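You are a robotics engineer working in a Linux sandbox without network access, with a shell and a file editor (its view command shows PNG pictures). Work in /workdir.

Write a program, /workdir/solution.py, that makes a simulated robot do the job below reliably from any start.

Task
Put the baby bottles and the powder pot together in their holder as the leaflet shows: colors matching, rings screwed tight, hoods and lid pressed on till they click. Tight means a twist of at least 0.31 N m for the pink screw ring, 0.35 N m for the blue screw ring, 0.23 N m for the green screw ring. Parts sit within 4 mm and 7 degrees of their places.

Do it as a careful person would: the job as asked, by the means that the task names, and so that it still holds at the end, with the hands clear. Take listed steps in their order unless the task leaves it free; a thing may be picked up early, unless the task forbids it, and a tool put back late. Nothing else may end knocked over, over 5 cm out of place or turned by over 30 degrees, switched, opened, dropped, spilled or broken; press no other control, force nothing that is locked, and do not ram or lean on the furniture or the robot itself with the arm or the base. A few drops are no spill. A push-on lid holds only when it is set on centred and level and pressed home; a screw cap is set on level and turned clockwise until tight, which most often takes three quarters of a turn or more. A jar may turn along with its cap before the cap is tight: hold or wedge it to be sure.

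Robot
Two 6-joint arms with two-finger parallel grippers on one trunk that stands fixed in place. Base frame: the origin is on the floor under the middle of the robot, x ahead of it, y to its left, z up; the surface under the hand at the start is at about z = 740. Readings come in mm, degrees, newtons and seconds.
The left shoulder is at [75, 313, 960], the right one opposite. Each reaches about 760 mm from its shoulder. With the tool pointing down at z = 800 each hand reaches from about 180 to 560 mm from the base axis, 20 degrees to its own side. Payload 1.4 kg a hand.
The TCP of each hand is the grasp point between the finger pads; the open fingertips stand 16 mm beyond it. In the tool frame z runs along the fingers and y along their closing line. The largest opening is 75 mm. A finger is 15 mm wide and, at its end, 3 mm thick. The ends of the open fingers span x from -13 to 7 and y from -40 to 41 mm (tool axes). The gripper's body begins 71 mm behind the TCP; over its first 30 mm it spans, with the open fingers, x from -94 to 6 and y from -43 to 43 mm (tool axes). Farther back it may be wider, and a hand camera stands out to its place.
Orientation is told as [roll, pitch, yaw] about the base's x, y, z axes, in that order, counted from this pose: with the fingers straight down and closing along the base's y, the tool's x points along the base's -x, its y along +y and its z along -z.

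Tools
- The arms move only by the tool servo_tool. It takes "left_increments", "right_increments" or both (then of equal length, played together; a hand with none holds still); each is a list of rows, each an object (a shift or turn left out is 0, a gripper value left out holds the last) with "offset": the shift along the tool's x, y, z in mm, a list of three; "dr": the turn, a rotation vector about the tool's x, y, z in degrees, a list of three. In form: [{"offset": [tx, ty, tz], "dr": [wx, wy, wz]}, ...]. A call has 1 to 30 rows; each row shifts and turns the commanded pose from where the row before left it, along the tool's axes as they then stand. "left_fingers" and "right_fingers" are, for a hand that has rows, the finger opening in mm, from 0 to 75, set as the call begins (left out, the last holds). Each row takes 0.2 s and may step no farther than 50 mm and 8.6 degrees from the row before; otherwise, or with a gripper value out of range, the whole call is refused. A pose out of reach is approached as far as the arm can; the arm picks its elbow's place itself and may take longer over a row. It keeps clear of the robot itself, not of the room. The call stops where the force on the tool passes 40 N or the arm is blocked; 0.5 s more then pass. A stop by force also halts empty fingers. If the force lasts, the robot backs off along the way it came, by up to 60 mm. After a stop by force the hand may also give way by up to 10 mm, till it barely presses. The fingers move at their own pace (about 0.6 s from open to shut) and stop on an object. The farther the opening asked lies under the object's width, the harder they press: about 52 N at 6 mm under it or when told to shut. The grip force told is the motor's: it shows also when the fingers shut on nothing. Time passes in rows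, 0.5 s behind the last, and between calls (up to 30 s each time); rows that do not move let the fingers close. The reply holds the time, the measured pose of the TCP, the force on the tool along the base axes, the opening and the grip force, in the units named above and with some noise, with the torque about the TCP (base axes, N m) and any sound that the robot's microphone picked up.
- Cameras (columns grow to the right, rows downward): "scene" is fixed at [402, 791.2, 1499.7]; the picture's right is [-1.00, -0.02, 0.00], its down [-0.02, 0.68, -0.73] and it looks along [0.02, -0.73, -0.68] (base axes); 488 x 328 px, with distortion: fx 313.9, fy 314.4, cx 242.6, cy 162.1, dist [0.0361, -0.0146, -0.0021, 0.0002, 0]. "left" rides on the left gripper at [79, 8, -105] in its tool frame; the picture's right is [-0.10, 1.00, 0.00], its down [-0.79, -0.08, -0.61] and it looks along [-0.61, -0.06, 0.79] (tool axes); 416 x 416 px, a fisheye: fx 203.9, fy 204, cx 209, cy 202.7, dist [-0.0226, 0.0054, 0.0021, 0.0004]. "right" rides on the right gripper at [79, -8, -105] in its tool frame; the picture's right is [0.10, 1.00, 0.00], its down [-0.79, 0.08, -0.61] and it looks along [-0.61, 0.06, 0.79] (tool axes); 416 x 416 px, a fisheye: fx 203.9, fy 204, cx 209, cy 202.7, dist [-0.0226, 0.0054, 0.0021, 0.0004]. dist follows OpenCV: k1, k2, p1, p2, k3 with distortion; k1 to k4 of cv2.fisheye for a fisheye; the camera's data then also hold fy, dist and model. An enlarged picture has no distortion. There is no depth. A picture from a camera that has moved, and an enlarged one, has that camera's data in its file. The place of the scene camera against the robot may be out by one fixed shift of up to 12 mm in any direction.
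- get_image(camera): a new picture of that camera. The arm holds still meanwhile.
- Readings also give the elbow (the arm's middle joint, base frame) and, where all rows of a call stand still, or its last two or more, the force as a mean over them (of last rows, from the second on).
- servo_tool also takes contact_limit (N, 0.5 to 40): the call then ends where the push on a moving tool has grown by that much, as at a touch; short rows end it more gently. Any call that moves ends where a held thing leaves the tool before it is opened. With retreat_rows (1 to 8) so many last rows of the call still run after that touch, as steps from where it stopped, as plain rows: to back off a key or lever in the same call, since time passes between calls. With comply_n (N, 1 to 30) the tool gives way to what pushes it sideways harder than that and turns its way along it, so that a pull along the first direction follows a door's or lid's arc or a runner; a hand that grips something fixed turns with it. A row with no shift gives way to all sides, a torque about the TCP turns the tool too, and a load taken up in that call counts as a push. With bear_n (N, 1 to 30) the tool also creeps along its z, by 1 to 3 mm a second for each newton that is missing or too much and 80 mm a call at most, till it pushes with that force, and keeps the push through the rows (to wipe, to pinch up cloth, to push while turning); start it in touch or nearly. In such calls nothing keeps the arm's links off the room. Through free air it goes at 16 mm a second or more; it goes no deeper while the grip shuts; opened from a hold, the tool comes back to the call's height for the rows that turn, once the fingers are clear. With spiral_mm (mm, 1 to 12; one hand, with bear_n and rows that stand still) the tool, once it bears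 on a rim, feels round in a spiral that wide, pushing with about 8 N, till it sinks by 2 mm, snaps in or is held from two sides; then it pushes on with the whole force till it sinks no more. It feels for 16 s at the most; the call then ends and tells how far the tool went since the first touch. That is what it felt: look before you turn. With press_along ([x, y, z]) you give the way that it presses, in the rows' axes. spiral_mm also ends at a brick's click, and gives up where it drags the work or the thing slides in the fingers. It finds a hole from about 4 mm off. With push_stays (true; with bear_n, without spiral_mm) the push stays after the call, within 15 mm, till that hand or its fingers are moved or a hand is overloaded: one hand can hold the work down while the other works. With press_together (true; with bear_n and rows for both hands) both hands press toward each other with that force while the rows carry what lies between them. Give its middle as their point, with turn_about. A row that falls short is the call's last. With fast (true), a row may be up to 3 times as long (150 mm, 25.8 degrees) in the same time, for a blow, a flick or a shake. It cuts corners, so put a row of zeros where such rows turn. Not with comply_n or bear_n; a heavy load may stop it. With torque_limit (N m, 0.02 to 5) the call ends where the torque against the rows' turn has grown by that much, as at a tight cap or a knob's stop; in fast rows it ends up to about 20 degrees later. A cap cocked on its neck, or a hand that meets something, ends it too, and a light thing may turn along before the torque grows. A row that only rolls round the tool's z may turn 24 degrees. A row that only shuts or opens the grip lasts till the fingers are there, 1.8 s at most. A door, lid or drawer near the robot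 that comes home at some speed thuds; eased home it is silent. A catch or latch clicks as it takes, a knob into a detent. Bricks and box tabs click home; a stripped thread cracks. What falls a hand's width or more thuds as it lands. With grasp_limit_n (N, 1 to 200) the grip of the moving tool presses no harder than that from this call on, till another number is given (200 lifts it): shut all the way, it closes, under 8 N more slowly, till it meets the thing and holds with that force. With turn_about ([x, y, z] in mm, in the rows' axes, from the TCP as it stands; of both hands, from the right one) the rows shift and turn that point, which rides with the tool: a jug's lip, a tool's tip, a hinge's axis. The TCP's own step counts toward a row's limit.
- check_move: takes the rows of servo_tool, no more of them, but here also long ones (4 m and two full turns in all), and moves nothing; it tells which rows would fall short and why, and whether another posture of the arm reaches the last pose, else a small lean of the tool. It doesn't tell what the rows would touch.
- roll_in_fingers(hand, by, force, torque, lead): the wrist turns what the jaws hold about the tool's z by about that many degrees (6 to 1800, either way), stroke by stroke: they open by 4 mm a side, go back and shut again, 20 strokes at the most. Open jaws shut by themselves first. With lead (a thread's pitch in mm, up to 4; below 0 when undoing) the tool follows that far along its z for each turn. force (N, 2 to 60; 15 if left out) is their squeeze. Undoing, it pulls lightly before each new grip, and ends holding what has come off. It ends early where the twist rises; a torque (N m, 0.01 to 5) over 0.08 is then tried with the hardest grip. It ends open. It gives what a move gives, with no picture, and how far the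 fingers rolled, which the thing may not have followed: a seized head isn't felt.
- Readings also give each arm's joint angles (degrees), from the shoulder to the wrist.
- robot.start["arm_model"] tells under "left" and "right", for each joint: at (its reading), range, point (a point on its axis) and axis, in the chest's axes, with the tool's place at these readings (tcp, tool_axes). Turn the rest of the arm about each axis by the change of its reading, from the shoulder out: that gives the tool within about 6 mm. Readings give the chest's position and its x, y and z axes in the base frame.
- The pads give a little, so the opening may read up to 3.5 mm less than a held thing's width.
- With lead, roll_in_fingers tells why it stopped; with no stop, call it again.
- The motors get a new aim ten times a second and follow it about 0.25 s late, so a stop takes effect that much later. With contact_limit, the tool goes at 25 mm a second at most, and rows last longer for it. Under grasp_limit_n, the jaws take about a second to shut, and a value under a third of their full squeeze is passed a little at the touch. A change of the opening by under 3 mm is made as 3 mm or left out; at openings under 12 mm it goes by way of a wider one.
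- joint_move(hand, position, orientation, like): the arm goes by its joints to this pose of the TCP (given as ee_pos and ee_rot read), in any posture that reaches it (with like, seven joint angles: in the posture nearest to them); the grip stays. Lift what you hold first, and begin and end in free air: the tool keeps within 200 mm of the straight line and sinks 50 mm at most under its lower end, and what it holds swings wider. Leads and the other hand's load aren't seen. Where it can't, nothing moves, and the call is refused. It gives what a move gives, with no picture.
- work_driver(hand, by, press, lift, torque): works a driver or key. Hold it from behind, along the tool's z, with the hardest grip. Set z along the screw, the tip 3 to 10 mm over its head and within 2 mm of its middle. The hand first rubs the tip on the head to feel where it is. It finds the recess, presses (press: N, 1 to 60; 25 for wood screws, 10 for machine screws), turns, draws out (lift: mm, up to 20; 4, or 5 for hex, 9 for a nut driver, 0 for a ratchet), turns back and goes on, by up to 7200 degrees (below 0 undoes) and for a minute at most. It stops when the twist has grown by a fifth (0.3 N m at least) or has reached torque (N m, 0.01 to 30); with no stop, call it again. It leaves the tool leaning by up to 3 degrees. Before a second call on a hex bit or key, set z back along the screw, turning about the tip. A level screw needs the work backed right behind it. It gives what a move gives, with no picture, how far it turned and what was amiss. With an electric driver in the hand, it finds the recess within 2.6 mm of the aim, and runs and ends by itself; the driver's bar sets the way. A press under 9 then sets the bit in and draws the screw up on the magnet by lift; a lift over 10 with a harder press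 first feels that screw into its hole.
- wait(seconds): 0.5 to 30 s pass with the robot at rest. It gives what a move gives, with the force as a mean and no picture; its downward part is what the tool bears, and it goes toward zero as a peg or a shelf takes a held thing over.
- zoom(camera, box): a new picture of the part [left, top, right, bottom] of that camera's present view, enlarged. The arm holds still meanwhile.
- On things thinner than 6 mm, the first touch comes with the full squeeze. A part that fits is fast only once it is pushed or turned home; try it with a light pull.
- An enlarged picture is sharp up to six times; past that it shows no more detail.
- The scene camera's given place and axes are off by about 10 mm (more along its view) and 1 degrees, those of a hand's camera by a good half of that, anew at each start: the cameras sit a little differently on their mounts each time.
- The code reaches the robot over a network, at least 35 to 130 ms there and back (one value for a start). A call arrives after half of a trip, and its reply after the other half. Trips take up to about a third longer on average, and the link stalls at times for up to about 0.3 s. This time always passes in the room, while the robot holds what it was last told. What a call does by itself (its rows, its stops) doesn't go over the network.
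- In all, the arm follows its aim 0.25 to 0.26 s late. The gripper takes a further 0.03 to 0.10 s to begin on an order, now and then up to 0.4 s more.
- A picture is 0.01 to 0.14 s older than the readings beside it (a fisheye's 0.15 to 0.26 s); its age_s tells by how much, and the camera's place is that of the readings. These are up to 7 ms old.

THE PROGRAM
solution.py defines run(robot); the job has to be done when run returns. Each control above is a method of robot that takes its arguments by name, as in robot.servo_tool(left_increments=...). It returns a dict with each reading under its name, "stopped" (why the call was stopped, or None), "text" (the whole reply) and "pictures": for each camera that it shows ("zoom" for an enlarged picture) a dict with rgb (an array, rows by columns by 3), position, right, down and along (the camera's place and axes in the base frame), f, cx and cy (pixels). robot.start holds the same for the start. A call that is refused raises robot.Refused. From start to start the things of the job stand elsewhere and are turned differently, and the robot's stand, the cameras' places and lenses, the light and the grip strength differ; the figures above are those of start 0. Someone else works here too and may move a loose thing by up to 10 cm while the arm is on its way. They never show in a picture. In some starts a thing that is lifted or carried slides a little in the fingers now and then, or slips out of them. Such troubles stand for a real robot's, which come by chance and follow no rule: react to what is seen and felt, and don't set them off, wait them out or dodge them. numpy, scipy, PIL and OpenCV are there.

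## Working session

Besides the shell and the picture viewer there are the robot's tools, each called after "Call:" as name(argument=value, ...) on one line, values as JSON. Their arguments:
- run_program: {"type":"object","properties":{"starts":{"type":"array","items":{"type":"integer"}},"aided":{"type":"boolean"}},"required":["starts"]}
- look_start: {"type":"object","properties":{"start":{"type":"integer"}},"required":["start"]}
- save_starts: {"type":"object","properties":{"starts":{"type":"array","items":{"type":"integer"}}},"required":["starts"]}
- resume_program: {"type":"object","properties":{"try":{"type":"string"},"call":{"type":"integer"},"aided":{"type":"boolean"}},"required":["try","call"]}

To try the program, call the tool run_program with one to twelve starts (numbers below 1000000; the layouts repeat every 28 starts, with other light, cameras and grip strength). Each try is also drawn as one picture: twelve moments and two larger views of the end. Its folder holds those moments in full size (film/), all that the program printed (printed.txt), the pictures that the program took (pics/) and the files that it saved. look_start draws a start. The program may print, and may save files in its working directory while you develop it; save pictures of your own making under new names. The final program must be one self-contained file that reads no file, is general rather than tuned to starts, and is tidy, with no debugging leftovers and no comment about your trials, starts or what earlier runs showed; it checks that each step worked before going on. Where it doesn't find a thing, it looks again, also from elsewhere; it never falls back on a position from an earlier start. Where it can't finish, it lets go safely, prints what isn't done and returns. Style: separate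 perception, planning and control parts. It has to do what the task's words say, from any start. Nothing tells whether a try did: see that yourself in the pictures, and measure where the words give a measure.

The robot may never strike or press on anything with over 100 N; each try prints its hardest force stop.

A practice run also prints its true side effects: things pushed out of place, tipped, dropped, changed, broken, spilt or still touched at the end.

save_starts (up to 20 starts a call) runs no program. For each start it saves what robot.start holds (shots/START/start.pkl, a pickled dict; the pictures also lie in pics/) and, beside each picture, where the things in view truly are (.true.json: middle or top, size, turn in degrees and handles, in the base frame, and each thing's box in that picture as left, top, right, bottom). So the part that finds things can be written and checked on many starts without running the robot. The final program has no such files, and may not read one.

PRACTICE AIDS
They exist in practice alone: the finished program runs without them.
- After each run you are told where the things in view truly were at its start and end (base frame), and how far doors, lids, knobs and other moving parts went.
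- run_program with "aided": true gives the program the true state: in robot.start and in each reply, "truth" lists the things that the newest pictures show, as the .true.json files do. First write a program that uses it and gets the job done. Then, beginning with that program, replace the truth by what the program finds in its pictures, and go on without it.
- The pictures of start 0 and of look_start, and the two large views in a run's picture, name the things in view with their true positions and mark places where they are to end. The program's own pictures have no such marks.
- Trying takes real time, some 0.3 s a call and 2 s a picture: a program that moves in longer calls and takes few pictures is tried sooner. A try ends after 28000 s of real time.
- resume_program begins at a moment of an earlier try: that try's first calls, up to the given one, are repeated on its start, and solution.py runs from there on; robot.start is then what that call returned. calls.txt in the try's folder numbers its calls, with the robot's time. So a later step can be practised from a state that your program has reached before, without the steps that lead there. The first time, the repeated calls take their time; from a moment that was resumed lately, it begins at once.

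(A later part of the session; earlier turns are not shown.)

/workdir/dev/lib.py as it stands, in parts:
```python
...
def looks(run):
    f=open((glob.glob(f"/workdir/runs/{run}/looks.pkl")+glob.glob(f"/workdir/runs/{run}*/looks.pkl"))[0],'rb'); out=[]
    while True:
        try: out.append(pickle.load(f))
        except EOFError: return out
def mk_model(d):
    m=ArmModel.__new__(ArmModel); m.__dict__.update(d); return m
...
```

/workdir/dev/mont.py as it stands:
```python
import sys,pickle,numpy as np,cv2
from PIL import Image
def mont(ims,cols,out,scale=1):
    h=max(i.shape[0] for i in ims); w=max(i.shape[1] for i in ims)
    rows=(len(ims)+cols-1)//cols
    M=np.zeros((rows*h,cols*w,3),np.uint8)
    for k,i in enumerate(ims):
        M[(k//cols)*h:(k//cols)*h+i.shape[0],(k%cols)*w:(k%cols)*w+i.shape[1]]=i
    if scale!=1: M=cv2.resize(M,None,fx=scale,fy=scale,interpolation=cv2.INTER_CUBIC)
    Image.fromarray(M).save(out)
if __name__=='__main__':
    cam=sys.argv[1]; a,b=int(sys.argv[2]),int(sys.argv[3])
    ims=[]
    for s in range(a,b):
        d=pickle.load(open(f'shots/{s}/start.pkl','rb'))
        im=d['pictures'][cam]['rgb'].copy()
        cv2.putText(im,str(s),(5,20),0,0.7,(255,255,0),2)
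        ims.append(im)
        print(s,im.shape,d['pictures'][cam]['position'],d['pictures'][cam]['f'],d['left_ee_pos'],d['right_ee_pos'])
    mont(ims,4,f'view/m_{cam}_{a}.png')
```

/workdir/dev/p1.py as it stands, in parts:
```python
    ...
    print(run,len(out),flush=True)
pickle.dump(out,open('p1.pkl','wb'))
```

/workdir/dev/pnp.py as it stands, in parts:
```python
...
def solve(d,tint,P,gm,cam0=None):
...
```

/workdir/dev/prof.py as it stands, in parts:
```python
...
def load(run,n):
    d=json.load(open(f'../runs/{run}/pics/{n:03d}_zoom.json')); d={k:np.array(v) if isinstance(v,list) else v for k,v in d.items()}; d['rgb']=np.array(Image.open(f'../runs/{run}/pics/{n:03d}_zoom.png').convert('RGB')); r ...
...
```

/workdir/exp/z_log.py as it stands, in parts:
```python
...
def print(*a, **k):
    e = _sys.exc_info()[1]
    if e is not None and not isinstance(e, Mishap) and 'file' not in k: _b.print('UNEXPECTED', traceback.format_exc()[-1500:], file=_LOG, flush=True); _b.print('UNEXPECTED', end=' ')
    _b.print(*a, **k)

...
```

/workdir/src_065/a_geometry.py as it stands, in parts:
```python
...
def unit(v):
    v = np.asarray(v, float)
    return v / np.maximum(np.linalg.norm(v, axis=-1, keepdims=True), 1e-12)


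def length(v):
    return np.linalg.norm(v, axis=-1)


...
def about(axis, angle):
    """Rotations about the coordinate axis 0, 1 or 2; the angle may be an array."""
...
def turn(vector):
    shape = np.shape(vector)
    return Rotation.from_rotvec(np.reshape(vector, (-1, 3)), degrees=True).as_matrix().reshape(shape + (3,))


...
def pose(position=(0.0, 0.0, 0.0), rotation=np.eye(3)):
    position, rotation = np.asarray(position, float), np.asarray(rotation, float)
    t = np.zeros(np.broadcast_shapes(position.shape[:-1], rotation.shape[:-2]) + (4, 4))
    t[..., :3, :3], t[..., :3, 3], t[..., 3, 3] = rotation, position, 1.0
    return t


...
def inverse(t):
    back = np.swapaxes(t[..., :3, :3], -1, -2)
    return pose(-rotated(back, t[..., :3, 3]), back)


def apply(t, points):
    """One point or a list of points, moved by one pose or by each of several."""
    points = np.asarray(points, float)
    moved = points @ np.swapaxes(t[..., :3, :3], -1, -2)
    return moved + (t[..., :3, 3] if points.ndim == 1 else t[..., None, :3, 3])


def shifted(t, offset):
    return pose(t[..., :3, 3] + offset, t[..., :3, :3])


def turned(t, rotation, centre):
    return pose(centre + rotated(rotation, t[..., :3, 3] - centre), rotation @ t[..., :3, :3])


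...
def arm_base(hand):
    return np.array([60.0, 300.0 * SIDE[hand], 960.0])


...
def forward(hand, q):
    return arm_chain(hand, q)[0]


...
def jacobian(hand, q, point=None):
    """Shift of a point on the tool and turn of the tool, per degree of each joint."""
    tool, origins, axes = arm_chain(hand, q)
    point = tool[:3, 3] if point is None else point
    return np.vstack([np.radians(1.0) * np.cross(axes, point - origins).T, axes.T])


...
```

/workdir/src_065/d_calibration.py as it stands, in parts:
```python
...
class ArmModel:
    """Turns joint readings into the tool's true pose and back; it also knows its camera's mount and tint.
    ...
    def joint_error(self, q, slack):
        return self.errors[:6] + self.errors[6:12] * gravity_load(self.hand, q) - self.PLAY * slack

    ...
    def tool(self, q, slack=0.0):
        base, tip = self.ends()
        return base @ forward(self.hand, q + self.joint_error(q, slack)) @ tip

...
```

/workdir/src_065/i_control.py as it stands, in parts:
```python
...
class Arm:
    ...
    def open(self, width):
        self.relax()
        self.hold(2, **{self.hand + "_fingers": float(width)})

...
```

```bash
cd /workdir/dev; cat > p3.py <<'EOF'
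from lib import *
np.set_printoptions(precision=1, suppress=True, linewidth=220)
D=pickle.load(open('p1.pkl','rb'))
def resid(cam,d):
    e=apply(inverse(cam),d['true']); r=length(d['seen'])[:,None]
    return np.r_[((unit(e)-unit(d['seen']))*r/(0.6+0.0015*r)).ravel(),((length(e)[:,None]/r-1)/0.025).ravel()]
S=ArmModel.SPREAD.copy(); S[3:6]=5; S[12:15]=25
def soft(r,c=2.5): return np.sign(r)*c*np.sqrt(np.log1p((r/c)**2))
for run in dict.fromkeys(d['run'] for d in D):
  for h in SIDE:
    own=[d for d in D if d['run']==run and d['hand']==h]; m=mk_model(own[0]['model']); Q=np.array([d['q'] for d in own]); SL=np.array([d['slack'] for d in own])
    def f(x):
        m.errors=m.USUAL+S*x; C=m.tool(Q,SL)@m.mount
        return np.r_[soft(np.concatenate([resid(c,d) for c,d in zip(C,own)])),x]
    r=least_squares(f,np.zeros(24)); e=m.USUAL+S*r.x
    o=np.r_[0,0,0,e[3:6]]; q0=np.array([0,10,90,80,90,0.]); sh=(forward(h,q0+o)-forward(h,q0))[:3,3]
    print(run[4:],h[0],e[:6],e[6:12].round(2).tolist()[1:5],'base',e[12:15],'wrist shift',sh,e[15:17],e[18:21],e[21:],'rms %.2f n%d'%(np.sqrt(np.mean(r.fun[:-24]**2)),len(own)))
EOF
OMP_NUM_THREADS=1 python3 p3.py
```

```text
start128 l [-0.1 -0.3  0.3 10.6 -1.4 -1.7] [0.08, -0.99, 0.03, 0.02] base [ 21.9   2.2 -20.3] wrist shift [-43.6  -2.7  12.3] [-0.2  0.2] [0.5 0.8 3.4] [ 0.3 -0.6 -0. ] rms 0.95 n46
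start128 r [-0.3  0.1  0.2 -0.7 -0.9 -0.3] [0.04, -0.0, 0.25, 0.49] base [-2.9 -0.5 -1.8] wrist shift [ 3.   2.3 -0.5] [-0.1 -0.7] [-1.2  0.5 -1.8] [-0.6 -0.1 -0. ] rms 0.50 n24
start44 l [-0.4 -0.6  0.5  7.3 -1.6 -2.2] [0.06, -0.35, 0.39, 0.48] base [ 22.7   1.2 -12.1] wrist shift [-30.3  -3.    7.6] [-0.1 -0.1] [ 0.4  0.9 -0.2] [ 0.5 -0.4 -0.1] rms 1.00 n60
start44 r [-0.3 -0.1  0.4 -0.6 -0.9 -0.1] [0.05, -0.03, 0.21, 0.55] base [-2.3 -0.1 -2. ] wrist shift [ 2.6  2.5 -0.4] [-0.  -0.7] [-0.9  0.2 -1. ] [-0.4 -0.2 -0. ] rms 0.40 n48
start105 l [-0.1 -0.2 -0.2  1.  -0.4 -0.8] [0.04, -0.03, 0.26, 0.36] base [ 2.2 -0.  -6.7] wrist shift [-4.3 -0.4  0.8] [ 0.  -0.7] [-0.7  0.5 -1.4] [-0.  -0.3 -0. ] rms 0.43 n18
start105 r [-0.8 -0.   0.9  3.8 -1.9  0.3] [0.05, -0.12, 0.57, 0.21] base [15.5  0.8 -9.7] wrist shift [-15.6   5.7   3.5] [ 0.  -1.2] [-0.3  0.4 -3.5] [-0.2 -0.3 -0. ] rms 0.63 n36
start235 l [-0.  -0.5  0.3 -2.5 -0.  -2.7] [0.05, -0.03, 0.27, 0.09] base [-10.1  -1.4  -1.4] wrist shift [10.8  2.  -1.7] [-0.2 -0.2] [-0.4  0.5 -1.3] [ 0.3 -0.3 -0. ] rms 0.52 n27
start235 r [-0.9  0.3  0.   3.4 -2.6 -5.5] [0.04, 0.02, 0.31, 0.33] base [14.8  2.3 -5.2] wrist shift [-14.1   3.2   3. ] [-0.2 -0.9] [-0.  -0.2 -1.9] [-0.3 -0.3 -0. ] rms 0.38 n22
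start107 l [-0.9  0.1  0.8  1.1 -3.4 -3.2] [0.02, -0.12, 0.59, 0.21] base [ 5.1  3.  -4.1] wrist shift [-4.6 -7.3  1. ] [-0.1 -0.7] [-0.7  0.7 -0.7] [ 0.4 -0.2 -0. ] rms 0.71 n30
start107 r [ 0.2  0.   0.3  2.6 -0.  -0. ] [0.04, -0.06, 0.36, 0.05] base [10.2 -0.9 -5.8] wrist shift [-10.7   0.1   2.2] [-0.1 -0.8] [-0.1  0.6 -1.7] [-0.2 -0.3 -0. ] rms 0.44 n24
start108 l [ 0.   0.3  0.1 -1.5  0.3 -0.4] [0.04, 0.01, 0.37, 0.39] base [-5.9 -0.8 -1.4] wrist shift [ 6.4  1.  -1.1] [-0.1 -0.9] [-0.4  0.6 -0.8] [ 0.2 -0.3 -0. ] rms 0.46 n34
start108 r [ 0.1 -0.1  0.6  1.3 -0.1 -0.9] [0.05, -0.04, 0.26, 0.26] base [ 7.5 -0.1 -1.7] wrist shift [-5.5 -0.4  1.1] [-0.2 -0.7] [-0.8  0.7 -0.9] [-0.1 -0.5 -0.1] rms 0.39 n17
start109 l [-0.2  0.2  0.2  0.  -0.9 -4.5] [0.04, -0.1, 0.23, 0.14] base [-1.1 -1.  -1. ] wrist shift [ 0.1  0.8 -0. ] [ 0.  -0.4] [-0.9  0.6 -0.8] [ 0.3 -0.2 -0. ] rms 0.53 n18
start109 r [-0.5  0.1  0.3 -2.  -1.3 -2.7] [0.01, 0.0, 0.28, 0.17] base [-7.   1.4  0.2] wrist shift [ 8.3  1.7 -1.4] [-0.1 -0.4] [-0.3  0.2 -1.1] [-0.2 -0.3 -0. ] rms 0.37 n25
```

```bash
cd /workdir/dev; grep -n -A10 "^def jacobian" ../src/a_geometry.py; cat > p4.py <<'EOF'
from lib import *
np.set_printoptions(precision=1, suppress=True, linewidth=220)
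D=pickle.load(open('p1.pkl','rb'))
def resid(cam,d):
    e=apply(inverse(cam),d['true']); r=length(d['seen'])[:,None]
    return np.r_[((unit(e)-unit(d['seen']))*r/(0.6+0.0015*r)).ravel(),((length(e)[:,None]/r-1)/0.025).ravel()]
S=ArmModel.SPREAD.copy(); S[3:6]=5; S[12:15]=25; S[8]=0.04
def soft(r,c=2.5): return np.sign(r)*c*np.sqrt(np.log1p((r/c)**2))
def JJ(h,Q): # m, rad
    J=np.array([jacobian(h,q) for q in Q]); J[:,:3]*=180/np.pi/1000; return J
def tool(m,Q,SL,J,mode,lam,w):
    e=m.errors; th=Q+m.joint_error(Q,SL); base=turned(pose(),turn(e[15:18]),arm_base(m.hand)); tip=pose(e[18:21],turn(e[21:24]))
    if mode=='shift': return shifted(base,e[12:15])@forward(m.hand,th)@tip
    W=np.r_[1,1,1,w,w,w]; A=J*W[:,None]; d=np.r_[e[12:15]/1000,0,0,0]
    dq=np.degrees(np.einsum('nji,nj->ni',A,np.linalg.solve(A@A.transpose(0,2,1)+lam**2*np.eye(6),np.tile(d,(len(Q),1))[...,None])[...,0]))
    return base@forward(m.hand,th+dq)@tip
for run,h in [('066_start128','left'),('058_start44','left'),('066_start105','right'),('066_start235','right'),('066_start235','left'),('066_start107','left')]:
    own=[d for d in D if d['run']==run and d['hand']==h]; m=mk_model(own[0]['model']); Q=np.array([d['q'] for d in own]); SL=np.array([d['slack'] for d in own]); J=JJ(h,Q)
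    for mode in('shift','dls'):
        def f(x):
            m.errors=m.USUAL+S*x[:24]; C=tool(m,Q,SL,J,mode,0.04*np.exp(x[24]),0.5*np.exp(x[25]))@m.mount
            return np.r_[soft(np.concatenate([resid(c,d) for c,d in zip(C,own)])),x]
        r=least_squares(f,np.zeros(26)); e=m.USUAL+S*r.x[:24]
        print(run[4:],h[0],mode,e[:6],e[6:12].round(2).tolist()[1:5],'base',e[12:15],e[15:17],e[18:21],e[21:],'lam %.3f w %.2f'%(0.04*np.exp(r.x[24]),0.5*np.exp(r.x[25])),'rms %.2f'%(np.sqrt(np.mean(r.fun[:-26]**2))),flush=True)
EOF
OMP_NUM_THREADS=1 python3 p4.py
```

```text
193:def jacobian(hand, q, point=None):
194-    """Shift of a point on the tool and turn of the tool, per degree of each joint."""
195-    tool, origins, axes = arm_chain(hand, q)
196-    point = tool[:3, 3] if point is None else point
197-    return np.vstack([np.radians(1.0) * np.cross(axes, point - origins).T, axes.T])
198-
199-
200-def joint_torques(hand, q, point, force, torque=0.0):
201-    """What the joints bear, in N m, when the tool exerts a force at a point in its own axes, and a torque."""
202-    tool, origins, axes = arm_chain(hand, q)
203-    return np.sum((np.cross(apply(tool, point)[..., None, :] - origins, 1e-3 * force) + torque) * axes, -1)
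start128 l shift [-0.1 -0.4 -4.2 10.6 -1.4 -1.7] [0.09, -0.14, -0.56, 0.33] base [ 21.9   2.1 -19.8] [-0.3  0.2] [0.5 0.6 3.2] [ 0.2 -0.6 -0. ] lam 0.040 w 0.50 rms 1.05
start128 l dls [-0.   0.1 -0.1  6.4 -1.4 -1.7] [0.02, -0.08, 0.57, 0.8] base [25.6  2.8  7.5] [-0.2  0.4] [-0.   0.8  7.4] [ 0.3 -0.5 -0. ] lam 0.006 w 0.94 rms 0.89
start44 l shift [-0.4 -0.4 -0.3  6.7 -1.6 -2.1] [0.06, -0.08, 0.33, 0.49] base [22.7  1.7 -9.5] [-0.2 -0.2] [ 0.2  0.7 -0.4] [ 0.5 -0.4 -0. ] lam 0.040 w 0.50 rms 1.01
start44 l dls [-0.3  0.6  0.3  5.6 -1.6 -2. ] [-0.0, -0.06, 1.08, 1.56] base [26.   2.8  7.8] [-0.3  0.1] [-0.3 -0.2  7. ] [ 0.3 -0.3  0. ] lam 0.005 w 0.93 rms 0.84
start105 r shift [-0.8 -0.   0.5  3.6 -1.9  0.3] [0.05, -0.04, 0.51, 0.24] base [15.5  0.8 -9. ] [ 0.  -1.2] [-0.3  0.3 -3.5] [-0.2 -0.3 -0. ] lam 0.040 w 0.50 rms 0.63
start105 r dls [-0.8  0.6  0.6  3.5 -1.9  0.3] [0.01, -0.04, 0.54, 0.4] base [16.7  1.3 -6.3] [-0.  -1.3] [-0.6  0.5 -2.3] [-0.2 -0.2 -0. ] lam 0.041 w 1.18 rms 0.57
start235 r shift [-0.9  0.3  0.1  3.5 -2.6 -5.5] [0.04, 0.01, 0.31, 0.32] base [14.8  2.3 -5.3] [-0.2 -0.9] [-0.  -0.2 -1.9] [-0.3 -0.3 -0. ] lam 0.040 w 0.50 rms 0.38
start235 r dls [-0.9  0.3  0.2  3.5 -2.6 -5.5] [0.03, 0.0, 0.33, 0.37] base [15.1  2.5 -4.5] [-0.3 -1. ] [-0.6 -0.1 -1.2] [-0.3 -0.2 -0. ] lam 0.017 w 0.24 rms 0.38
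start235 l shift [-0.  -0.5  0.2 -2.6 -0.  -2.7] [0.05, -0.01, 0.26, 0.1] base [-10.1  -1.4  -1.4] [-0.2 -0.2] [-0.4  0.5 -1.2] [ 0.3 -0.3 -0. ] lam 0.040 w 0.50 rms 0.52
start235 l dls [-0.  -0.5  0.3 -2.6 -0.  -2.7] [0.05, -0.0, 0.25, 0.16] base [-10.   -1.2  -1.4] [-0.2 -0.2] [-0.5  0.4 -1.3] [ 0.2 -0.3 -0. ] lam 0.016 w 0.46 rms 0.51
start107 l shift [-0.9  0.1  0.4  1.  -3.4 -3.2] [0.02, -0.03, 0.51, 0.33] base [ 5.1  3.  -3.8] [-0.1 -0.7] [-0.7  0.7 -0.8] [ 0.5 -0.2 -0. ] lam 0.040 w 0.50 rms 0.72
start107 l dls [-0.9  0.   0.6  0.9 -3.4 -3.2] [0.01, -0.03, 0.56, 0.44] base [ 5.6  3.1 -2.8] [-0.1 -0.7] [-0.9  0.8 -0.4] [ 0.5 -0.2 -0. ] lam 0.030 w 0.51 rms 0.71
```

```bash
cd /workdir/dev; cat > p5.py <<'EOF'
from lib import *
np.set_printoptions(precision=1, suppress=True, linewidth=220)
D=pickle.load(open('p1.pkl','rb'))
def resid(cam,d):
    e=apply(inverse(cam),d['true']); r=length(d['seen'])[:,None]
    return np.r_[((unit(e)-unit(d['seen']))*r/(0.6+0.0015*r)).ravel(),((length(e)[:,None]/r-1)/0.025).ravel()]
for run,h,E in [('058_start44','left',[-.3,0,0,5.2,-1.6,-2,0,.04,0,.3,.3,0,22,2,-4,-.1,-.5,0,0,.5,-1,.3,-.3,0]),('066_start128','left',[-.3,0,0,5.2,-1.6,-1.7,0,.04,0,.3,.3,0,22,2,-4,-.1,-.5,0,0,.5,-1,.3,-.3,0])]:
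    own=[d for d in D if d['run']==run and d['hand']==h and len(d['seen'])>=4]; own.sort(key=lambda d:d['q'][2])
    for d in own:
        m=mk_model(d['model']); m.errors=np.array(E,float); read=m.tool(d['q'],d['slack'])
        T=lambda x: shifted(turned(read,turn(x[3:]),read[:3,3]),x[:3])
        r=least_squares(lambda x: np.r_[resid(T(x)@m.mount,d),x[3:]/0.5],np.zeros(6),loss='soft_l1',f_scale=2)
        R=about(2,-SIDE[h]*d['q'][0])
        print(d['n'],len(d['seen']),'q',d['q'].round().astype(int),'sl',d['slack'].round().astype(int)[1:4],'rad/tan/z',r.x[:3]@R,'rot',r.x[3:]@R,'rms %.1f'%np.sqrt(np.mean(r.fun**2)))
    print()
EOF
OMP_NUM_THREADS=1 python3 p5.py
```

```text
26 4 q [52 58 38 72 93  3] sl [ 1 -1 -1] rad/tan/z [-6.2 -6.1 -0.8] rot [-0.5  0.3 -0.1] rms 0.5
12 8 q [ 0 40 40 80 90  0] sl [ 1 -1  1] rad/tan/z [-16.3  -3.   -3.2] rot [-0.1  0.4 -0.4] rms 0.3
201 4 q [45 48 49 79 92 36] sl [ 1 -1  1] rad/tan/z [-5.1  1.5 -2.9] rot [-0.1  0.  -0.2] rms 0.3
280 4 q [45 47 49 78 92 36] sl [ 1 -1  1] rad/tan/z [-5.5  1.  -3.5] rot [-0.1  0.1 -0.2] rms 0.3
16 5 q [ 28  28  63  66  92 -65] sl [ 1 -1  1] rad/tan/z [-3.4 -0.2 -2.8] rot [-0.1  0.3  0.1] rms 0.4
14 6 q [ 9 26 67 64 88 75] sl [-1  1 -1] rad/tan/z [-3.9  0.3 -3.9] rot [ 0.   0.1 -0.1] rms 0.4
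289 4 q [31 28 81 66 93 47] sl [ 1 -1  1] rad/tan/z [-3.6  2.7 -3. ] rot [-0.2  0.  -0.1] rms 0.3
18 6 q [35  3 92 71 90  0] sl [-1  1  1] rad/tan/z [-3.2  1.  -3.1] rot [-0.3  0.3 -0.1] rms 0.3
2 4 q [  0   0 100  73  90   0] sl [-1  1 -1] rad/tan/z [-3.9 -0.5 -2.7] rot [-0.2  0.2  0.1] rms 0.3
20 6 q [ 10  -8 108  73  89  60] sl [-1  1  1] rad/tan/z [-4.4 -0.6 -1.2] rot [0.1 0.4 0.1] rms 0.4

30 6 q [51 58 37 73 92  3] sl [ 1 -1 -1] rad/tan/z [-6.5 -6.7 -1.6] rot [-0.1  0.5 -0.3] rms 0.6
12 8 q [ 0 40 40 80 90  0] sl [ 1 -1  1] rad/tan/z [-15.3  -1.9  -3.8] rot [ 0.2  0.3 -0.5] rms 0.4
16 6 q [ 28  28  63  66  92 -65] sl [ 1 -1  1] rad/tan/z [-3.3 -0.6 -2.6] rot [-0.1  0.1  0.1] rms 0.4
14 6 q [ 9 26 67 64 88 74] sl [-1  1 -1] rad/tan/z [-4.9  0.9 -4.8] rot [ 0.1  0.1 -0.1] rms 0.4
0 5 q [17 15 92 72 91 17] sl [0 0 0] rad/tan/z [-1.6  1.3 -3.2] rot [-0.   0.1 -0.1] rms 0.4
18 6 q [35  3 92 70 90  0] sl [-1  1  1] rad/tan/z [-3.2  1.2 -2.5] rot [-0.1  0.2 -0.4] rms 0.3
6 5 q [-35   3  93  70  90   0] sl [ 1 -1 -1] rad/tan/z [-4.   1.8 -4.5] rot [ 0.1  0.  -0.5] rms 0.4
2 6 q [  0   0 100  73  90   0] sl [-1  1 -1] rad/tan/z [-3.   0.6 -3.8] rot [-0.1  0.1 -0.1] rms 0.3
20 6 q [ 10  -8 107  73  89  60] sl [-1  1  1] rad/tan/z [-3.8  0.4 -2.3] rot [0.1 0.4 0. ] rms 0.4
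```

```bash
cd /workdir/dev; cat > p6.py <<'EOF'
from lib import *
import re
# close-up sightings with true places, in the camera's frame
out=[]
for folder in sorted(glob.glob('/workdir/runs/05[4-8]_*')+glob.glob('/workdir/runs/06[0-6]_*')):
    run=folder.split('/')[-1]
    if not os.path.exists(folder+'/looks.pkl'): continue
    f=open(folder+'/looks.pkl','rb'); L=[]
    while True:
        try: x=pickle.load(f); x['data'].pop('rgb'); L.append(x)
        except EOFError: break
    seen={}
    for l in open(folder+'/log.txt'):
        m=re.search(r'judge pic(\d+) Sight ([\d.]+) (\w+) (\w+)@\[([^\]]*)\]/(\d+) d\[[^\]]*\] \[([^\[]*) \[([^\]]*)\] yaw \S+ tilt (\S+) z\[([^\]]*)\]',l)
        if not m: continue
        n,sc,col,kind=int(m[1]),float(m[2]),m[3],m[4]
        if kind not in('ring','hood','lid','pot','bottle') or sc<0.7 or int(m[6])>3 or kind not in m[7] or float(m[9])>2: continue
        c=np.array(m[5].split(),float); t=np.array(m[8].split(','),float); z0=float(m[10].split(',')[0])
        t=np.r_[t[:2],z0]+SHAPES[kind].centre
        if length(c-t)>35: continue
        if n not in seen or sc>seen[n]['score']:
            x=L[n]; mo=mk_model(x['model']); cam=mo.tool(x['q'],x['slack'])@mo.mount
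            seen[n]=dict(run=run,n=n,score=sc,kind=kind,seen=apply(inverse(cam),c)[None],true=t[None],q=x['q'],slack=x['slack'],hand=x['hand'],model=x['model'])
    out+=list(seen.values())
pickle.dump(out,open('p6.pkl','wb')); print(len(out))
EOF
cp p1.pkl p1a.pkl; sed -i "s/pickle.dump(out,open('p1.pkl','wb'))/pickle.dump(out,open(os.environ.get('OUT','p1.pkl'),'wb'))/" p1.py
ls ../runs | grep -E "^05[4-8]|^06[01]" | tr '\n' ' '
(OUT=p1b.pkl OMP_NUM_THREADS=1 python3 p1.py 058_start68 060_start82 060_start84 060_start85 060_start86 060_start90 060_start92 060_start95 060_start99 > /dev/null 2>&1 &
OUT=p1c.pkl OMP_NUM_THREADS=1 python3 p1.py 061_start101 061_start102 061_start93 061_start94 061_start97 061_start98 066_start103 066_start111 065_start123 065_start67 >/dev/null 2>&1; wait); OMP_NUM_THREADS=1 python3 p6.py; ls -la p1?.pkl
```

```text
054_start33 054_start35 054_start39 054_start40 055_start39 055_start40 056_start43 056_start44 056_start67 056_start68 057_start44 057_start68 058_start44 058_start68 060_start82 060_start84 060_start85 060_start86 060_start90 060_start92 060_start95 060_start99 061_start101 061_start102 061_start114 061_start123 061_start93 061_start94 061_start97 061_start98 498
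-rw-r--r-- 1 agent agent 209790 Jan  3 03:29 p1a.pkl
-rw-r--r-- 1 agent agent 234453 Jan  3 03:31 p1b.pkl
-rw-r--r-- 1 agent agent 240763 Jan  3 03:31 p1c.pkl
```

```bash
cd /workdir/dev; cat > p7.py <<'EOF'
from lib import *
np.set_printoptions(precision=1, suppress=True, linewidth=220)
D=sum([pickle.load(open(f,'rb')) for f in ('p1a.pkl','p1b.pkl','p1c.pkl','p6.pkl')],[])
def resid(cam,d):
    e=apply(inverse(cam),d['true']); r=length(d['seen'])[:,None]
    return np.r_[((unit(e)-unit(d['seen']))*r/(0.6+0.0015*r)).ravel(),((length(e)[:,None]/r-1)/0.025).ravel()]
S=ArmModel.SPREAD.copy(); S[3:6]=5; S[12:15]=25; S[8]=0.04
def soft(r,c=2.5): return np.sign(r)*c*np.sqrt(np.log1p((r/c)**2))
out=[]
for run in dict.fromkeys(d['run'] for d in D if 'kind' not in d):
  for h in SIDE:
    al=[d for d in D if d['run']==run and d['hand']==h]; own=[d for d in al if d['q'][2]>58]
    m=mk_model(own[0]['model']); Q=np.array([d['q'] for d in own]); SL=np.array([d['slack'] for d in own])
    def f(x):
        m.errors=m.USUAL+S*x; C=m.tool(Q,SL)@m.mount
        return np.r_[soft(np.concatenate([resid(c,d) for c,d in zip(C,own)])),x]
    r=least_squares(f,np.zeros(24),ftol=1e-4); f(r.x); e=m.errors.copy()
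    print(run[4:],int(run.split('start')[1])%28,h[0],e[:6],e[6:12].round(2).tolist()[1:5],'base',e[12:15],e[15:17],e[18:21],e[21:],'rms %.2f'%(np.sqrt(np.mean(r.fun[:-24]**2))),flush=True)
    for d in al:
        if d['q'][2]>58 or ('kind' not in d and len(d['seen'])<3): continue
        cam=m.tool(d['q'],d['slack'])@m.mount
        x=least_squares(lambda x: resid(shifted(cam,x),d),np.zeros(3)).x
        out.append((run,h,d['n'],'kind' in d,d['q'],e,x))
pickle.dump(out,open('p7.pkl','wb'))
EOF
OMP_NUM_THREADS=1 python3 p7.py | cut -c1-175 > p7.out; awk '{print}' p7.out | sed 's/  */ /g; s/\[ /[/g' | cut -c1-135 | head -54
```

```text
start128 16 l [-0.3 -0.8 0.3 5.8 -1.6 -1.9] [0.06, -0.0, 0.34, 0.16] base [23.2 2.2 -5.7] [-0.3 0. ] [-0.2 0.4 -0.4] [0.1 -0.5 -0. ] rm
start128 16 r [-0.3 -0.2 0.1 -0.4 -0.9 -0.3] [0.06, -0.0, 0.09, 0.23] base [-2.4 -0.4 -2.9] [-0. -0.7] [-0.7 0.5 -1.3] [-0.6 -0.3 -0. ]
start44 16 l [-0.5 -0.6 0.3 5.6 -1.7 -2.2] [0.04, 0.04, 0.42, 0.41] base [23.6 1.8 -5.9] [-0.3 -0.1] [-0.5 0.2 -1.1] [0.3 -0.3 -0. ] rm
start44 16 r [-0.2 -0.3 0.5 -0.9 -0.9 -0. ] [0.05, 0.01, 0.21, 0.45] base [-1.6 -0.4 -2. ] [-0. -0.7] [-1.1 0.5 -1.6] [-0.3 -0.2 -0. ] 
start105 21 l [-0. -0.2 0.1 0.7 -0.3 -0.7] [0.05, -0.01, 0.31, 0.33] base [2.8 0.5 -6.4] [-0.1 -0.8] [-0.6 0.2 -2. ] [-0.1 -0.3 -0. ] r
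start105 21 r [-0.8 0.3 0.7 3.2 -1.9 0.3] [0.03, 0.0, 0.49, 0.15] base [15.6 1. -6.7] [0. -1.1] [-0.3 0.4 -3.2] [-0.2 -0.3 -0. ] rms 0.
start235 11 l [0.1 -0.7 0.7 -3. 0. -2.6] [0.04, 0.0, 0.4, 0.16] base [-10.1 -0.7 -0. ] [-0.2 -0.3] [-0.7 0. -0.4] [0.2 -0.2 0. ] rms 0.
start235 11 r [-1. 0.3 0. 3.5 -2.6 -5.6] [0.04, 0.0, 0.26, 0.26] base [14.1 2.6 -5.7] [-0.3 -1. ] [-0. -0.3 -1.7] [-0.3 -0.3 0. ] rms 0
start107 23 l [-0.9 -0. 0.8 0.5 -3.4 -3.2] [0.01, 0.0, 0.48, 0.25] base [5.5 2.7 -2.4] [-0.1 -0.6] [-0.9 0.5 -1.7] [0.4 -0.2 -0. ] rms 
start107 23 r [0.2 -0.1 0.5 2.2 -0.1 -0.1] [0.04, -0.01, 0.36, 0.06] base [10.4 -1.2 -4.6] [-0.1 -0.8] [-0.2 0.2 -1.8] [-0.3 -0.3 -0. ]
start108 24 l [0. 0.3 0.2 -1.6 0.3 -0.3] [0.04, 0.01, 0.38, 0.39] base [-5.7 -0.6 -1.2] [-0.1 -1. ] [-0.3 0.4 -0.8] [0.2 -0.3 -0. ] rms
start108 24 r [0.1 -0. 0.8 1. -0.1 -0.9] [0.04, -0.02, 0.35, 0.02] base [7. 0.3 -0.6] [-0.2 -0.8] [-0.8 0.7 0.2] [-0.1 -0.6 -0.1] rms 0
start109 25 l [-0.2 0.3 -0.2 -0.1 -0.9 -4.5] [0.05, -0.01, 0.21, 0.09] base [-1.1 -1. -0.8] [-0. -0.5] [-0.9 0.3 -0.5] [0.2 -0.2 -0. ] 
start109 25 r [-0.5 0.1 0.5 -2.2 -1.3 -2.7] [0.01, 0.02, 0.28, 0.16] base [-7.1 1.5 0.5] [-0.1 -0.4] [-0.2 0.1 -1.5] [-0.2 -0.3 -0. ] r
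start68 12 l [0.4 -0. 0.7 -2.5 1.4 1.1] [0.06, -0.0, 0.18, 0.14] base [-7.7 -0.6 0.1] [-0.1 -1. ] [-0.8 0.3 -0.2] [0.1 -0.2 -0. ] rms 0
start68 12 r [-0.1 -0.6 0.5 -6. -1.3 0. ] [0.07, 0.01, 0.21, -0.12] base [-23.2 -2.8 0.2] [-0.3 -0.5] [-1.2 0.6 -1.8] [-0.2 -0.3 -0. ] 
start82 26 l [-0.1 0.5 0.1 2.3 -0.9 -5.6] [0.03, -0.04, 0.39, 0.35] base [8.3 -1. -5.9] [0.1 -1. ] [-0.2 0.3 -1.7] [0. -0.3 -0. ] rms 0
start82 26 r [-0.4 -0.3 0.6 -1.2 -1.1 0.8] [0.05, -0.01, 0.27, 0.37] base [-4.6 -0.8 -3. ] [-0.3 -0.9] [-0.8 0.5 -1.3] [-0.3 -0.1 -0. ]
start84 0 l [0.2 -0.3 0.7 1. 0.9 1.5] [0.07, -0.01, 0.35, 0.68] base [7.3 -0.2 -3.2] [-0.1 -0.8] [-0.3 0.3 -1. ] [0.1 -0.2 -0. ] rms 0.
start84 0 r [0.3 -0.6 1. -1.6 1.2 -2.4] [0.05, 0.0, 0.34, 0.05] base [-1.7 3.1 -0.6] [0. -0.6] [-0.5 0.4 -1.2] [-0.3 -0.1 -0. ] rms 0.3
start85 1 l [-0.5 0.3 0.3 2.8 -1.2 0.6] [0.04, -0.01, 0.4, 0.23] base [13. 1.6 -7.1] [-0. -1.2] [-0.3 0.3 -1.9] [0.2 -0.2 -0. ] rms 0.4
start85 1 r [0.1 0.3 -0. 0. 0.7 -3.7] [0.03, -0.01, 0.52, 0.16] base [-0.7 4.2 -2.3] [-0.2 -0.7] [-0.4 0.2 -0.9] [-0.2 -0.4 -0. ] rms 0
start86 2 l [-0.4 -0.1 0.6 0.1 -0.9 -3.2] [0.04, 0.01, 0.29, 0.12] base [3.3 -1.9 -1.5] [0.1 -0.7] [-1.1 0.3 -1.6] [0.2 -0.3 -0. ] rms 
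start86 2 r [-0.6 0.2 -0.4 -2.3 -2.4 0.8] [0.03, -0.02, 0.24, 0.17] base [-12.3 -3.1 -3.6] [-0.1 -0.7] [-0.6 0.7 -1.5] [-0.1 -0.3 -0. ]
start90 6 l [-0.2 0.5 -0.1 0.7 -0.7 -3.6] [0.02, -0.01, 0.41, 0.05] base [1.9 -2. -2.5] [0.1 -0.8] [-0.5 0.6 0. ] [0.1 -0.2 -0. ] rms 0
start90 6 r [-0. 0.2 0.3 0.5 0.2 0.7] [0.05, -0.0, 0.15, 0.12] base [2.6 0.1 -2.3] [-0.1 -1. ] [-0.7 0.1 -0.8] [-0.3 -0.4 -0. ] rms 0.3
start92 8 l [0.3 -0.4 0.5 0.8 2. -2.4] [0.05, -0.0, 0.27, -0.01] base [4. -4.9 -4.7] [-0.1 -0.9] [-0.2 -0.2 -0.7] [0.3 -0.4 0. ] rms 0.
start92 8 r [0.5 -0.1 0.6 3. 1.8 0.3] [0.02, 0.01, 0.27, 0.23] base [14.3 2.4 -6.1] [-0.1 -0.9] [-0.4 0.6 -2.6] [-0.5 -0.2 -0. ] rms 0.
start95 11 l [0. -0.7 0.7 -3.1 -0.1 -2.6] [0.05, 0.0, 0.41, 0.09] base [-9.9 -0.6 0.9] [-0.2 -0.2] [-0.6 0.2 -0.3] [0.1 -0.2 -0. ] rms 
start95 11 r [-0.9 -0. 0.7 3.1 -2.6 -5.5] [0.05, -0.01, 0.28, 0.15] base [15. 1.4 -3.6] [-0.2 -0.9] [-0.6 0.6 -1.3] [-0.3 -0.3 -0.1] rm
start99 15 l [0.1 -0.3 0.6 0.1 0.5 1.5] [0.03, -0.0, 0.27, 0.11] base [2.8 0.1 0.1] [-0.2 -0.1] [-0.6 0.8 -0.4] [0.2 -0.2 -0.1] rms 0.4
start99 15 r [-0.4 -0.4 0.2 -0. -1.5 -3.5] [0.04, 0.02, 0.22, 0.29] base [0.6 1.1 -3.5] [-0.1 -0.6] [-0.4 0.4 -0.7] [-0.2 -0.5 -0. ] rm
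start101 17 l [0.3 -0.2 0.6 -4.3 1.2 0.3] [0.04, -0.0, 0.26, 0.1] base [-16.2 -0.9 2.6] [-0.1 -0.4] [-0.3 0.1 -0.1] [0.1 -0.5 -0. ] rms
start101 17 r [-0.6 0.1 0.6 1.4 -1.6 -3.3] [0.04, 0.01, 0.32, 0.53] base [7.9 1.2 -1.9] [-0.2 -1. ] [-0.3 0.6 0.3] [-0.6 -0.3 -0.1] rms
start102 18 l [-0.6 0.6 0. 1.5 -2.8 3.3] [0.03, 0.0, 0.33, 0.28] base [5.3 7.1 -1.1] [0.1 -0.6] [-0.8 0.4 -1.3] [0.2 -0.2 -0. ] rms 0.4
start102 18 r [0.5 0.8 0.2 3.2 0.7 0.5] [0.03, 0.0, 0.37, 0.2] base [13.4 -1.1 -5.4] [-0.1 -1.2] [-0.6 0.5 -1.7] [-0.2 -0.1 -0. ] rms 0
start93 9 l [-0.3 -0.4 0.4 -3.9 -1.3 1.5] [0.05, 0.04, 0.23, 0.29] base [-13.6 3.4 1.1] [-0. -0.5] [-0.4 0.2 -0.7] [0.1 -0.3 -0. ] rms 
start93 9 r [-0.2 -0.1 0.4 3.7 -1.5 -0.7] [0.04, -0.0, 0.24, 0.32] base [17.4 -2.8 -1.9] [-0. -0.3] [-0.1 0.2 -1. ] [-0.2 -0.3 -0. ] rm
start94 10 l [-0.4 0.8 0.2 2.4 0.2 -2.3] [0.03, 0.02, 0.43, 0.11] base [11.8 -4.8 2.2] [0.2 -0.6] [-0.4 0.4 -0.4] [0.3 -0.4 -0. ] rms 0
start94 10 r [-0. 0.5 0.2 0. -0.1 -2.1] [0.05, -0.01, 0.32, 0.66] base [1.5 1.4 -1.7] [-0.1 -1.1] [-0.1 0.3 -2.2] [-0.3 -0.5 -0. ] rms 
start97 13 l [0.2 -0. -0.2 4.8 1.5 4.7] [0.04, -0.0, 0.2, 0.03] base [17.8 1.6 -3. ] [0.1 -0.3] [-0.5 0.1 0.4] [0. -0.4 -0. ] rms 0.42
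start97 13 r [-0.5 -0.2 0.4 -3.5 -0.8 1.5] [0.04, 0.01, 0.48, 0.21] base [-13.1 -0.1 0.4] [-0.2 -0.8] [-0.4 0.4 0.3] [-0.3 -0.3 -0. ] r
start98 14 l [-0.9 0. -0.1 -0. -3.2 1.4] [0.05, -0.0, 0.38, 0.17] base [-0.5 4.5 -3.5] [-0.1 -0.6] [-0.4 0.4 -0.9] [0.1 -0.4 -0. ] rms 
start98 14 r [0.3 0. 0.8 -3.7 1.3 -2.6] [0.05, 0.02, 0.38, 0.02] base [-11.9 3.8 -1.3] [-0.2 -1.2] [-0.7 0.5 -2. ] [-0.4 -0.2 -0. ] rms
start103 19 l [0.2 0.3 0.4 1.5 1.1 -1. ] [0.05, -0.03, 0.32, 0.07] base [6.4 -2.2 -3.2] [-0.2 -1.1] [-0.2 0.4 -0.2] [0.1 -0.3 -0. ] rms
start103 19 r [0.1 0.4 -0. 3.8 0.1 -0.9] [0.01, -0.02, 0.31, 0.28] base [14.5 0.1 -5.7] [-0. -0.7] [-0.7 -0.1 -1. ] [-0.3 -0.3 0. ] rms
start111 27 l [-0.1 0.5 -0.5 2.3 -0.1 -2.6] [0.01, -0.0, 0.38, 0.14] base [7.1 -1.5 -4.8] [0.1 -0.5] [-0.4 0.7 -1.1] [0.2 -0.5 -0. ] rm
start111 27 r [0.1 -0.4 0.6 0. 0.3 -2.5] [0.05, 0.04, 0.25, 0.78] base [1.8 1.9 -5.1] [-0.1 -1. ] [-1. 0.3 -2.3] [-0.5 -0.3 -0. ] rms 0
start123 11 l [0.1 -0. -0.7 -1.9 0. -2.3] [0.03, -0.0, 0.54, 0.01] base [-9.2 -0.8 -2.3] [0. -0.] [-0.6 -0.1 -0.5] [0.1 -0.2 0. ] rms 0
start123 11 r [-0.7 0. 0.1 3.5 -2.5 -5.5] [0.04, 0.0, 0.46, -0.0] base [15.7 0.3 -3.4] [-0.1 -0.6] [-0.8 0.4 -0.4] [-0.3 -0.4 -0. ] rms
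start67 11 l [0.2 -0.3 -0.4 -2. 0. -2.6] [0.03, -0.0, 0.42, 0.04] base [-7.4 -0.2 -1.8] [-0.2 0.1] [-0.9 0.3 -0.4] [0.2 -0.3 -0. ] rms 
start67 11 r [-0.7 -0.3 0.1 3.6 -2.4 -5.4] [0.04, 0.0, 0.43, 0.03] base [15.5 1. -4.6] [-0. -0.4] [-0.7 0. -0.5] [-0.3 -0.3 -0. ] rms 0
```

```bash
cd /workdir/dev; cat > p8.py <<'EOF'
from lib import *
np.set_printoptions(precision=1, suppress=True, linewidth=220)
out=pickle.load(open('p7.pkl','rb')); rows=[]
for run,h,n,close,q,e,x in out:
    d=e[12:15]; R=about(2,-SIDE[h]*q[0]); dq=np.linalg.solve(jacobian(h,q),np.r_[d,0,0,0])
    if abs(d[0])>8 : rows.append((np.abs(dq).max(),run[4:],h[0],n,close,q[2],q[3],d@R,x@R,dq[2]))
rows.sort(key=lambda r:r[0]); last={}
for r in rows:
    k=(r[1],r[2],round(r[5]/4),r[4])
    if k in last or r[0]<3.5: continue
    last[k]=1; print('%.1f'%r[0],r[1][5:],r[2],'C' if r[4] else 'w','q3 %.0f q4 %.0f'%r[5:7],'d',r[7],'res',r[8],'dq3 %.1f'%r[9])
EOF
OMP_NUM_THREADS=1 python3 p8.py | sed 's/  */ /g; s/\[ /[/g' | head -70
```

```text
3.5 82 l w q3 55 q4 70 d [8.2 2. -5.9] res [-0.8 -0.2 0.2] dq3 -3.5
3.5 82 l C q3 55 q4 70 d [8.2 2. -5.9] res [-1.2 -0.4 0.8] dq3 -3.5
3.6 102 r C q3 49 q4 63 d [6.2 -11.9 -5.4] res [-1.8 -1. -0.6] dq3 -3.6
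3.7 107 r w q3 57 q4 63 d [7.1 -7.7 -4.6] res [-1.1 -1.8 -2.9] dq3 -3.7
3.7 107 r w q3 54 q4 79 d [8.6 -6. -4.6] res [0.8 0.3 0.1] dq3 -3.7
5.4 95 l w q3 50 q4 80 d [-8.5 -5.2 0.9] res [1.3 0. 0.3] dq3 5.4
5.5 107 r w q3 39 q4 81 d [10.4 -1.2 -4.6] res [-1.3 -0.7 -0.1] dq3 -5.5
5.6 105 r w q3 53 q4 75 d [12.6 -9.2 -6.7] res [-0.9 -0.4 -0.8] dq3 -5.6
5.9 85 l w q3 40 q4 80 d [13. 1.6 -7.1] res [-1.6 0.7 -0.4] dq3 -5.9
6.1 105 r C q3 34 q4 73 d [6.7 -14.1 -6.7] res [-1.2 1.1 -1.4] dq3 -6.1
6.3 105 r w q3 49 q4 79 d [12.9 -8.8 -6.7] res [-2.6 -1.1 -0.8] dq3 -6.3
6.5 85 l C q3 58 q4 63 d [13. -1.8 -7.1] res [-3. -0.2 0.4] dq3 -6.5
6.5 95 l w q3 46 q4 50 d [-8.7 -4.7 0.9] res [-0.3 0.1 1.7] dq3 6.5
6.7 97 l w q3 53 q4 72 d [11.8 13.4 -3. ] res [1.2 1.3 -0.1] dq3 -6.7
6.8 102 r w q3 41 q4 79 d [13.4 -1. -5.4] res [-1.5 -0.8 1. ] dq3 -6.8
6.9 235 l w q3 41 q4 80 d [-7.8 -6.4 -0. ] res [-0.7 -0.3 -0.9] dq3 6.9
7.0 235 l C q3 51 q4 47 d [-10.1 1.1 -0. ] res [-0.5 -1.3 -0.7] dq3 7.0
7.0 92 r w q3 49 q4 77 d [13.4 -5.5 -6.1] res [-0.2 0. 0.2] dq3 -7.0
7.0 95 l w q3 41 q4 80 d [-9.9 -0.6 0.9] res [-2.4 1.2 1. ] dq3 7.0
7.1 235 l w q3 45 q4 51 d [-8.8 -5. -0. ] res [-1.4 0.7 -1.5] dq3 7.1
7.4 92 r w q3 40 q4 80 d [14.3 2.4 -6.1] res [-3.7 -1.2 1.1] dq3 -7.4
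7.4 97 r C q3 57 q4 64 d [-12.8 -2.8 0.4] res [-0.8 -0.8 -0.9] dq3 7.4
7.4 235 r w q3 40 q4 80 d [14.1 2.6 -5.7] res [-0. 0.3 0.1] dq3 -7.4
7.6 44 l w q3 53 q4 77 d [15.5 17.9 -5.9] res [0.8 1. -1. ] dq3 -7.6
7.7 97 r w q3 43 q4 75 d [-9.2 9.3 0.4] res [-2.8 -0.8 0.4] dq3 7.7
7.7 97 r C q3 43 q4 75 d [-9.2 9.3 0.4] res [-1.7 -1.1 0.5] dq3 7.7
7.8 97 r C q3 50 q4 76 d [-11.7 -5.7 0.4] res [-1.2 -0.2 -1.4] dq3 7.8
7.8 107 r C q3 40 q4 68 d [9.2 -4.9 -4.6] res [-0.3 -0.4 -1.3] dq3 -7.8
7.9 93 l C q3 44 q4 72 d [-9.6 10.3 1.1] res [-1.8 0.1 0.5] dq3 7.9
7.9 94 l w q3 53 q4 73 d [12. 4.3 2.2] res [-2.4 -0.6 -0.4] dq3 -7.9
7.9 94 l C q3 53 q4 73 d [12. 4.3 2.2] res [-2.1 -1.3 -0.5] dq3 -7.9
8.1 105 r w q3 41 q4 61 d [11.6 -10.5 -6.7] res [-1.8 0.2 -0.1] dq3 -8.1
8.1 105 r C q3 41 q4 61 d [11.6 -10.5 -6.7] res [-1.1 -0.6 0.1] dq3 -8.1
8.3 94 l w q3 54 q4 62 d [12.7 -0.7 2.2] res [-0.1 -0.9 1.6] dq3 -8.3
8.4 44 l w q3 49 q4 78 d [15.5 17.9 -5.9] res [-2.2 0.1 -1.7] dq3 -8.4
8.4 85 l C q3 46 q4 58 d [12.3 4.5 -7.1] res [-1.8 -1.3 -1.4] dq3 -8.4
8.4 101 l w q3 43 q4 32 d [-10.5 -12.4 2.6] res [-0.5 -0.3 -0.9] dq3 8.4
8.5 123 l w q3 40 q4 80 d [-9.2 -0.8 -2.3] res [-1.7 2.6 5. ] dq3 8.5
8.6 82 l C q3 33 q4 74 d [7.9 2.9 -5.9] res [-2.4 0. -0.2] dq3 -8.6
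8.8 85 l w q3 43 q4 69 d [13. 2. -7.1] res [-1.8 -0.3 -0.3] dq3 -8.8
8.8 93 l C q3 52 q4 76 d [-14. 1.6 1.1] res [-0.7 -0.1 -0.4] dq3 8.8
8.9 235 r w q3 46 q4 54 d [12.5 -7. -5.7] res [-0.7 0.4 1.2] dq3 -8.9
9.0 235 r C q3 51 q4 65 d [14.4 -0.6 -5.7] res [-2. 0.8 0. ] dq3 -9.0
9.0 67 r w q3 41 q4 80 d [15.5 1. -4.6] res [-0.7 0.5 -0.2] dq3 -9.0
9.5 97 r w q3 48 q4 66 d [-12.9 2.1 0.4] res [-0.3 0. -0.7] dq3 9.5
9.6 93 l C q3 38 q4 57 d [-10. 9.9 1.1] res [0.1 0.5 -0.5] dq3 9.6
9.8 97 l C q3 58 q4 61 d [17.7 2.4 -3. ] res [-3.1 -1.8 -3. ] dq3 -9.8
9.9 94 l w q3 45 q4 80 d [12.3 3.4 2.2] res [2.6 -3.6 0.7] dq3 -9.9
10.0 93 l w q3 40 q4 81 d [-13.6 3.4 1.1] res [-0. 0. -1.5] dq3 10.0
10.0 97 r w q3 40 q4 81 d [-13.1 -0.1 0.4] res [-1.1 0.1 -1.4] dq3 10.0
10.0 95 r w q3 39 q4 81 d [15. 1.4 -3.6] res [-3.6 1.2 -0.4] dq3 -10.0
10.1 94 l w q3 41 q4 80 d [11.8 -4.8 2.2] res [-2.3 1.4 0.2] dq3 -10.1
10.2 98 r w q3 40 q4 80 d [-11.9 3.8 -1.3] res [-1.3 0.3 -0.2] dq3 10.2
10.3 86 r w q3 45 q4 68 d [-12. 4.1 -3.6] res [-6. 0.4 -1.3] dq3 10.3
10.4 123 r w q3 40 q4 80 d [15.7 0.3 -3.4] res [-1.7 -0.2 0.5] dq3 -10.4
10.7 128 l w q3 37 q4 73 d [12.8 19.5 -5.7] res [-4.6 -7.2 -1.9] dq3 -10.7
10.7 128 l C q3 37 q4 73 d [12.8 19.5 -5.7] res [-6.8 -7.1 3.8] dq3 -10.7
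10.8 101 l w q3 41 q4 80 d [-16.2 -0.9 2.6] res [0.5 1.6 -2.3] dq3 10.8
10.8 92 r C q3 40 q4 64 d [13.8 -4.6 -6.1] res [-7.4 1.3 1.7] dq3 -10.8
10.9 44 l w q3 38 q4 72 d [13.3 19.6 -5.9] res [-5. -7.5 -0.6] dq3 -10.9
10.9 44 l C q3 38 q4 72 d [13.3 19.6 -5.9] res [-5.6 -7.4 -0.3] dq3 -10.9
11.3 93 l w q3 35 q4 70 d [-10.6 9.2 1.1] res [2.5 -2. -0.1] dq3 11.3
11.7 94 l C q3 40 q4 33 d [11.7 -5.1 2.2] res [-3.4 -1.9 -1.9] dq3 -11.7
11.8 97 r C q3 41 q4 24 d [-12.7 -3. 0.4] res [2.4 -1.9 -3.8] dq3 11.8
11.9 101 l C q3 47 q4 24 d [-16.2 -1.7 2.6] res [2.2 1.9 -2.4] dq3 11.9
11.9 86 r w q3 39 q4 81 d [-12.3 -3.2 -3.6] res [-1. 4.1 -0.3] dq3 11.9
12.0 97 l w q3 40 q4 80 d [17.8 1.5 -3. ] res [-8. 0.1 -0.9] dq3 -12.0
12.1 95 l C q3 34 q4 30 d [-9.9 1. 0.9] res [2.1 1.6 -1.1] dq3 12.1
12.5 101 l C q3 43 q4 74 d [-15.8 -3.9 2.6] res [3.6 2. -2.8] dq3 12.5
12.8 235 l w q3 33 q4 47 d [-10. -1.5 -0. ] res [2.6 4.3 -2.5] dq3 12.8
```

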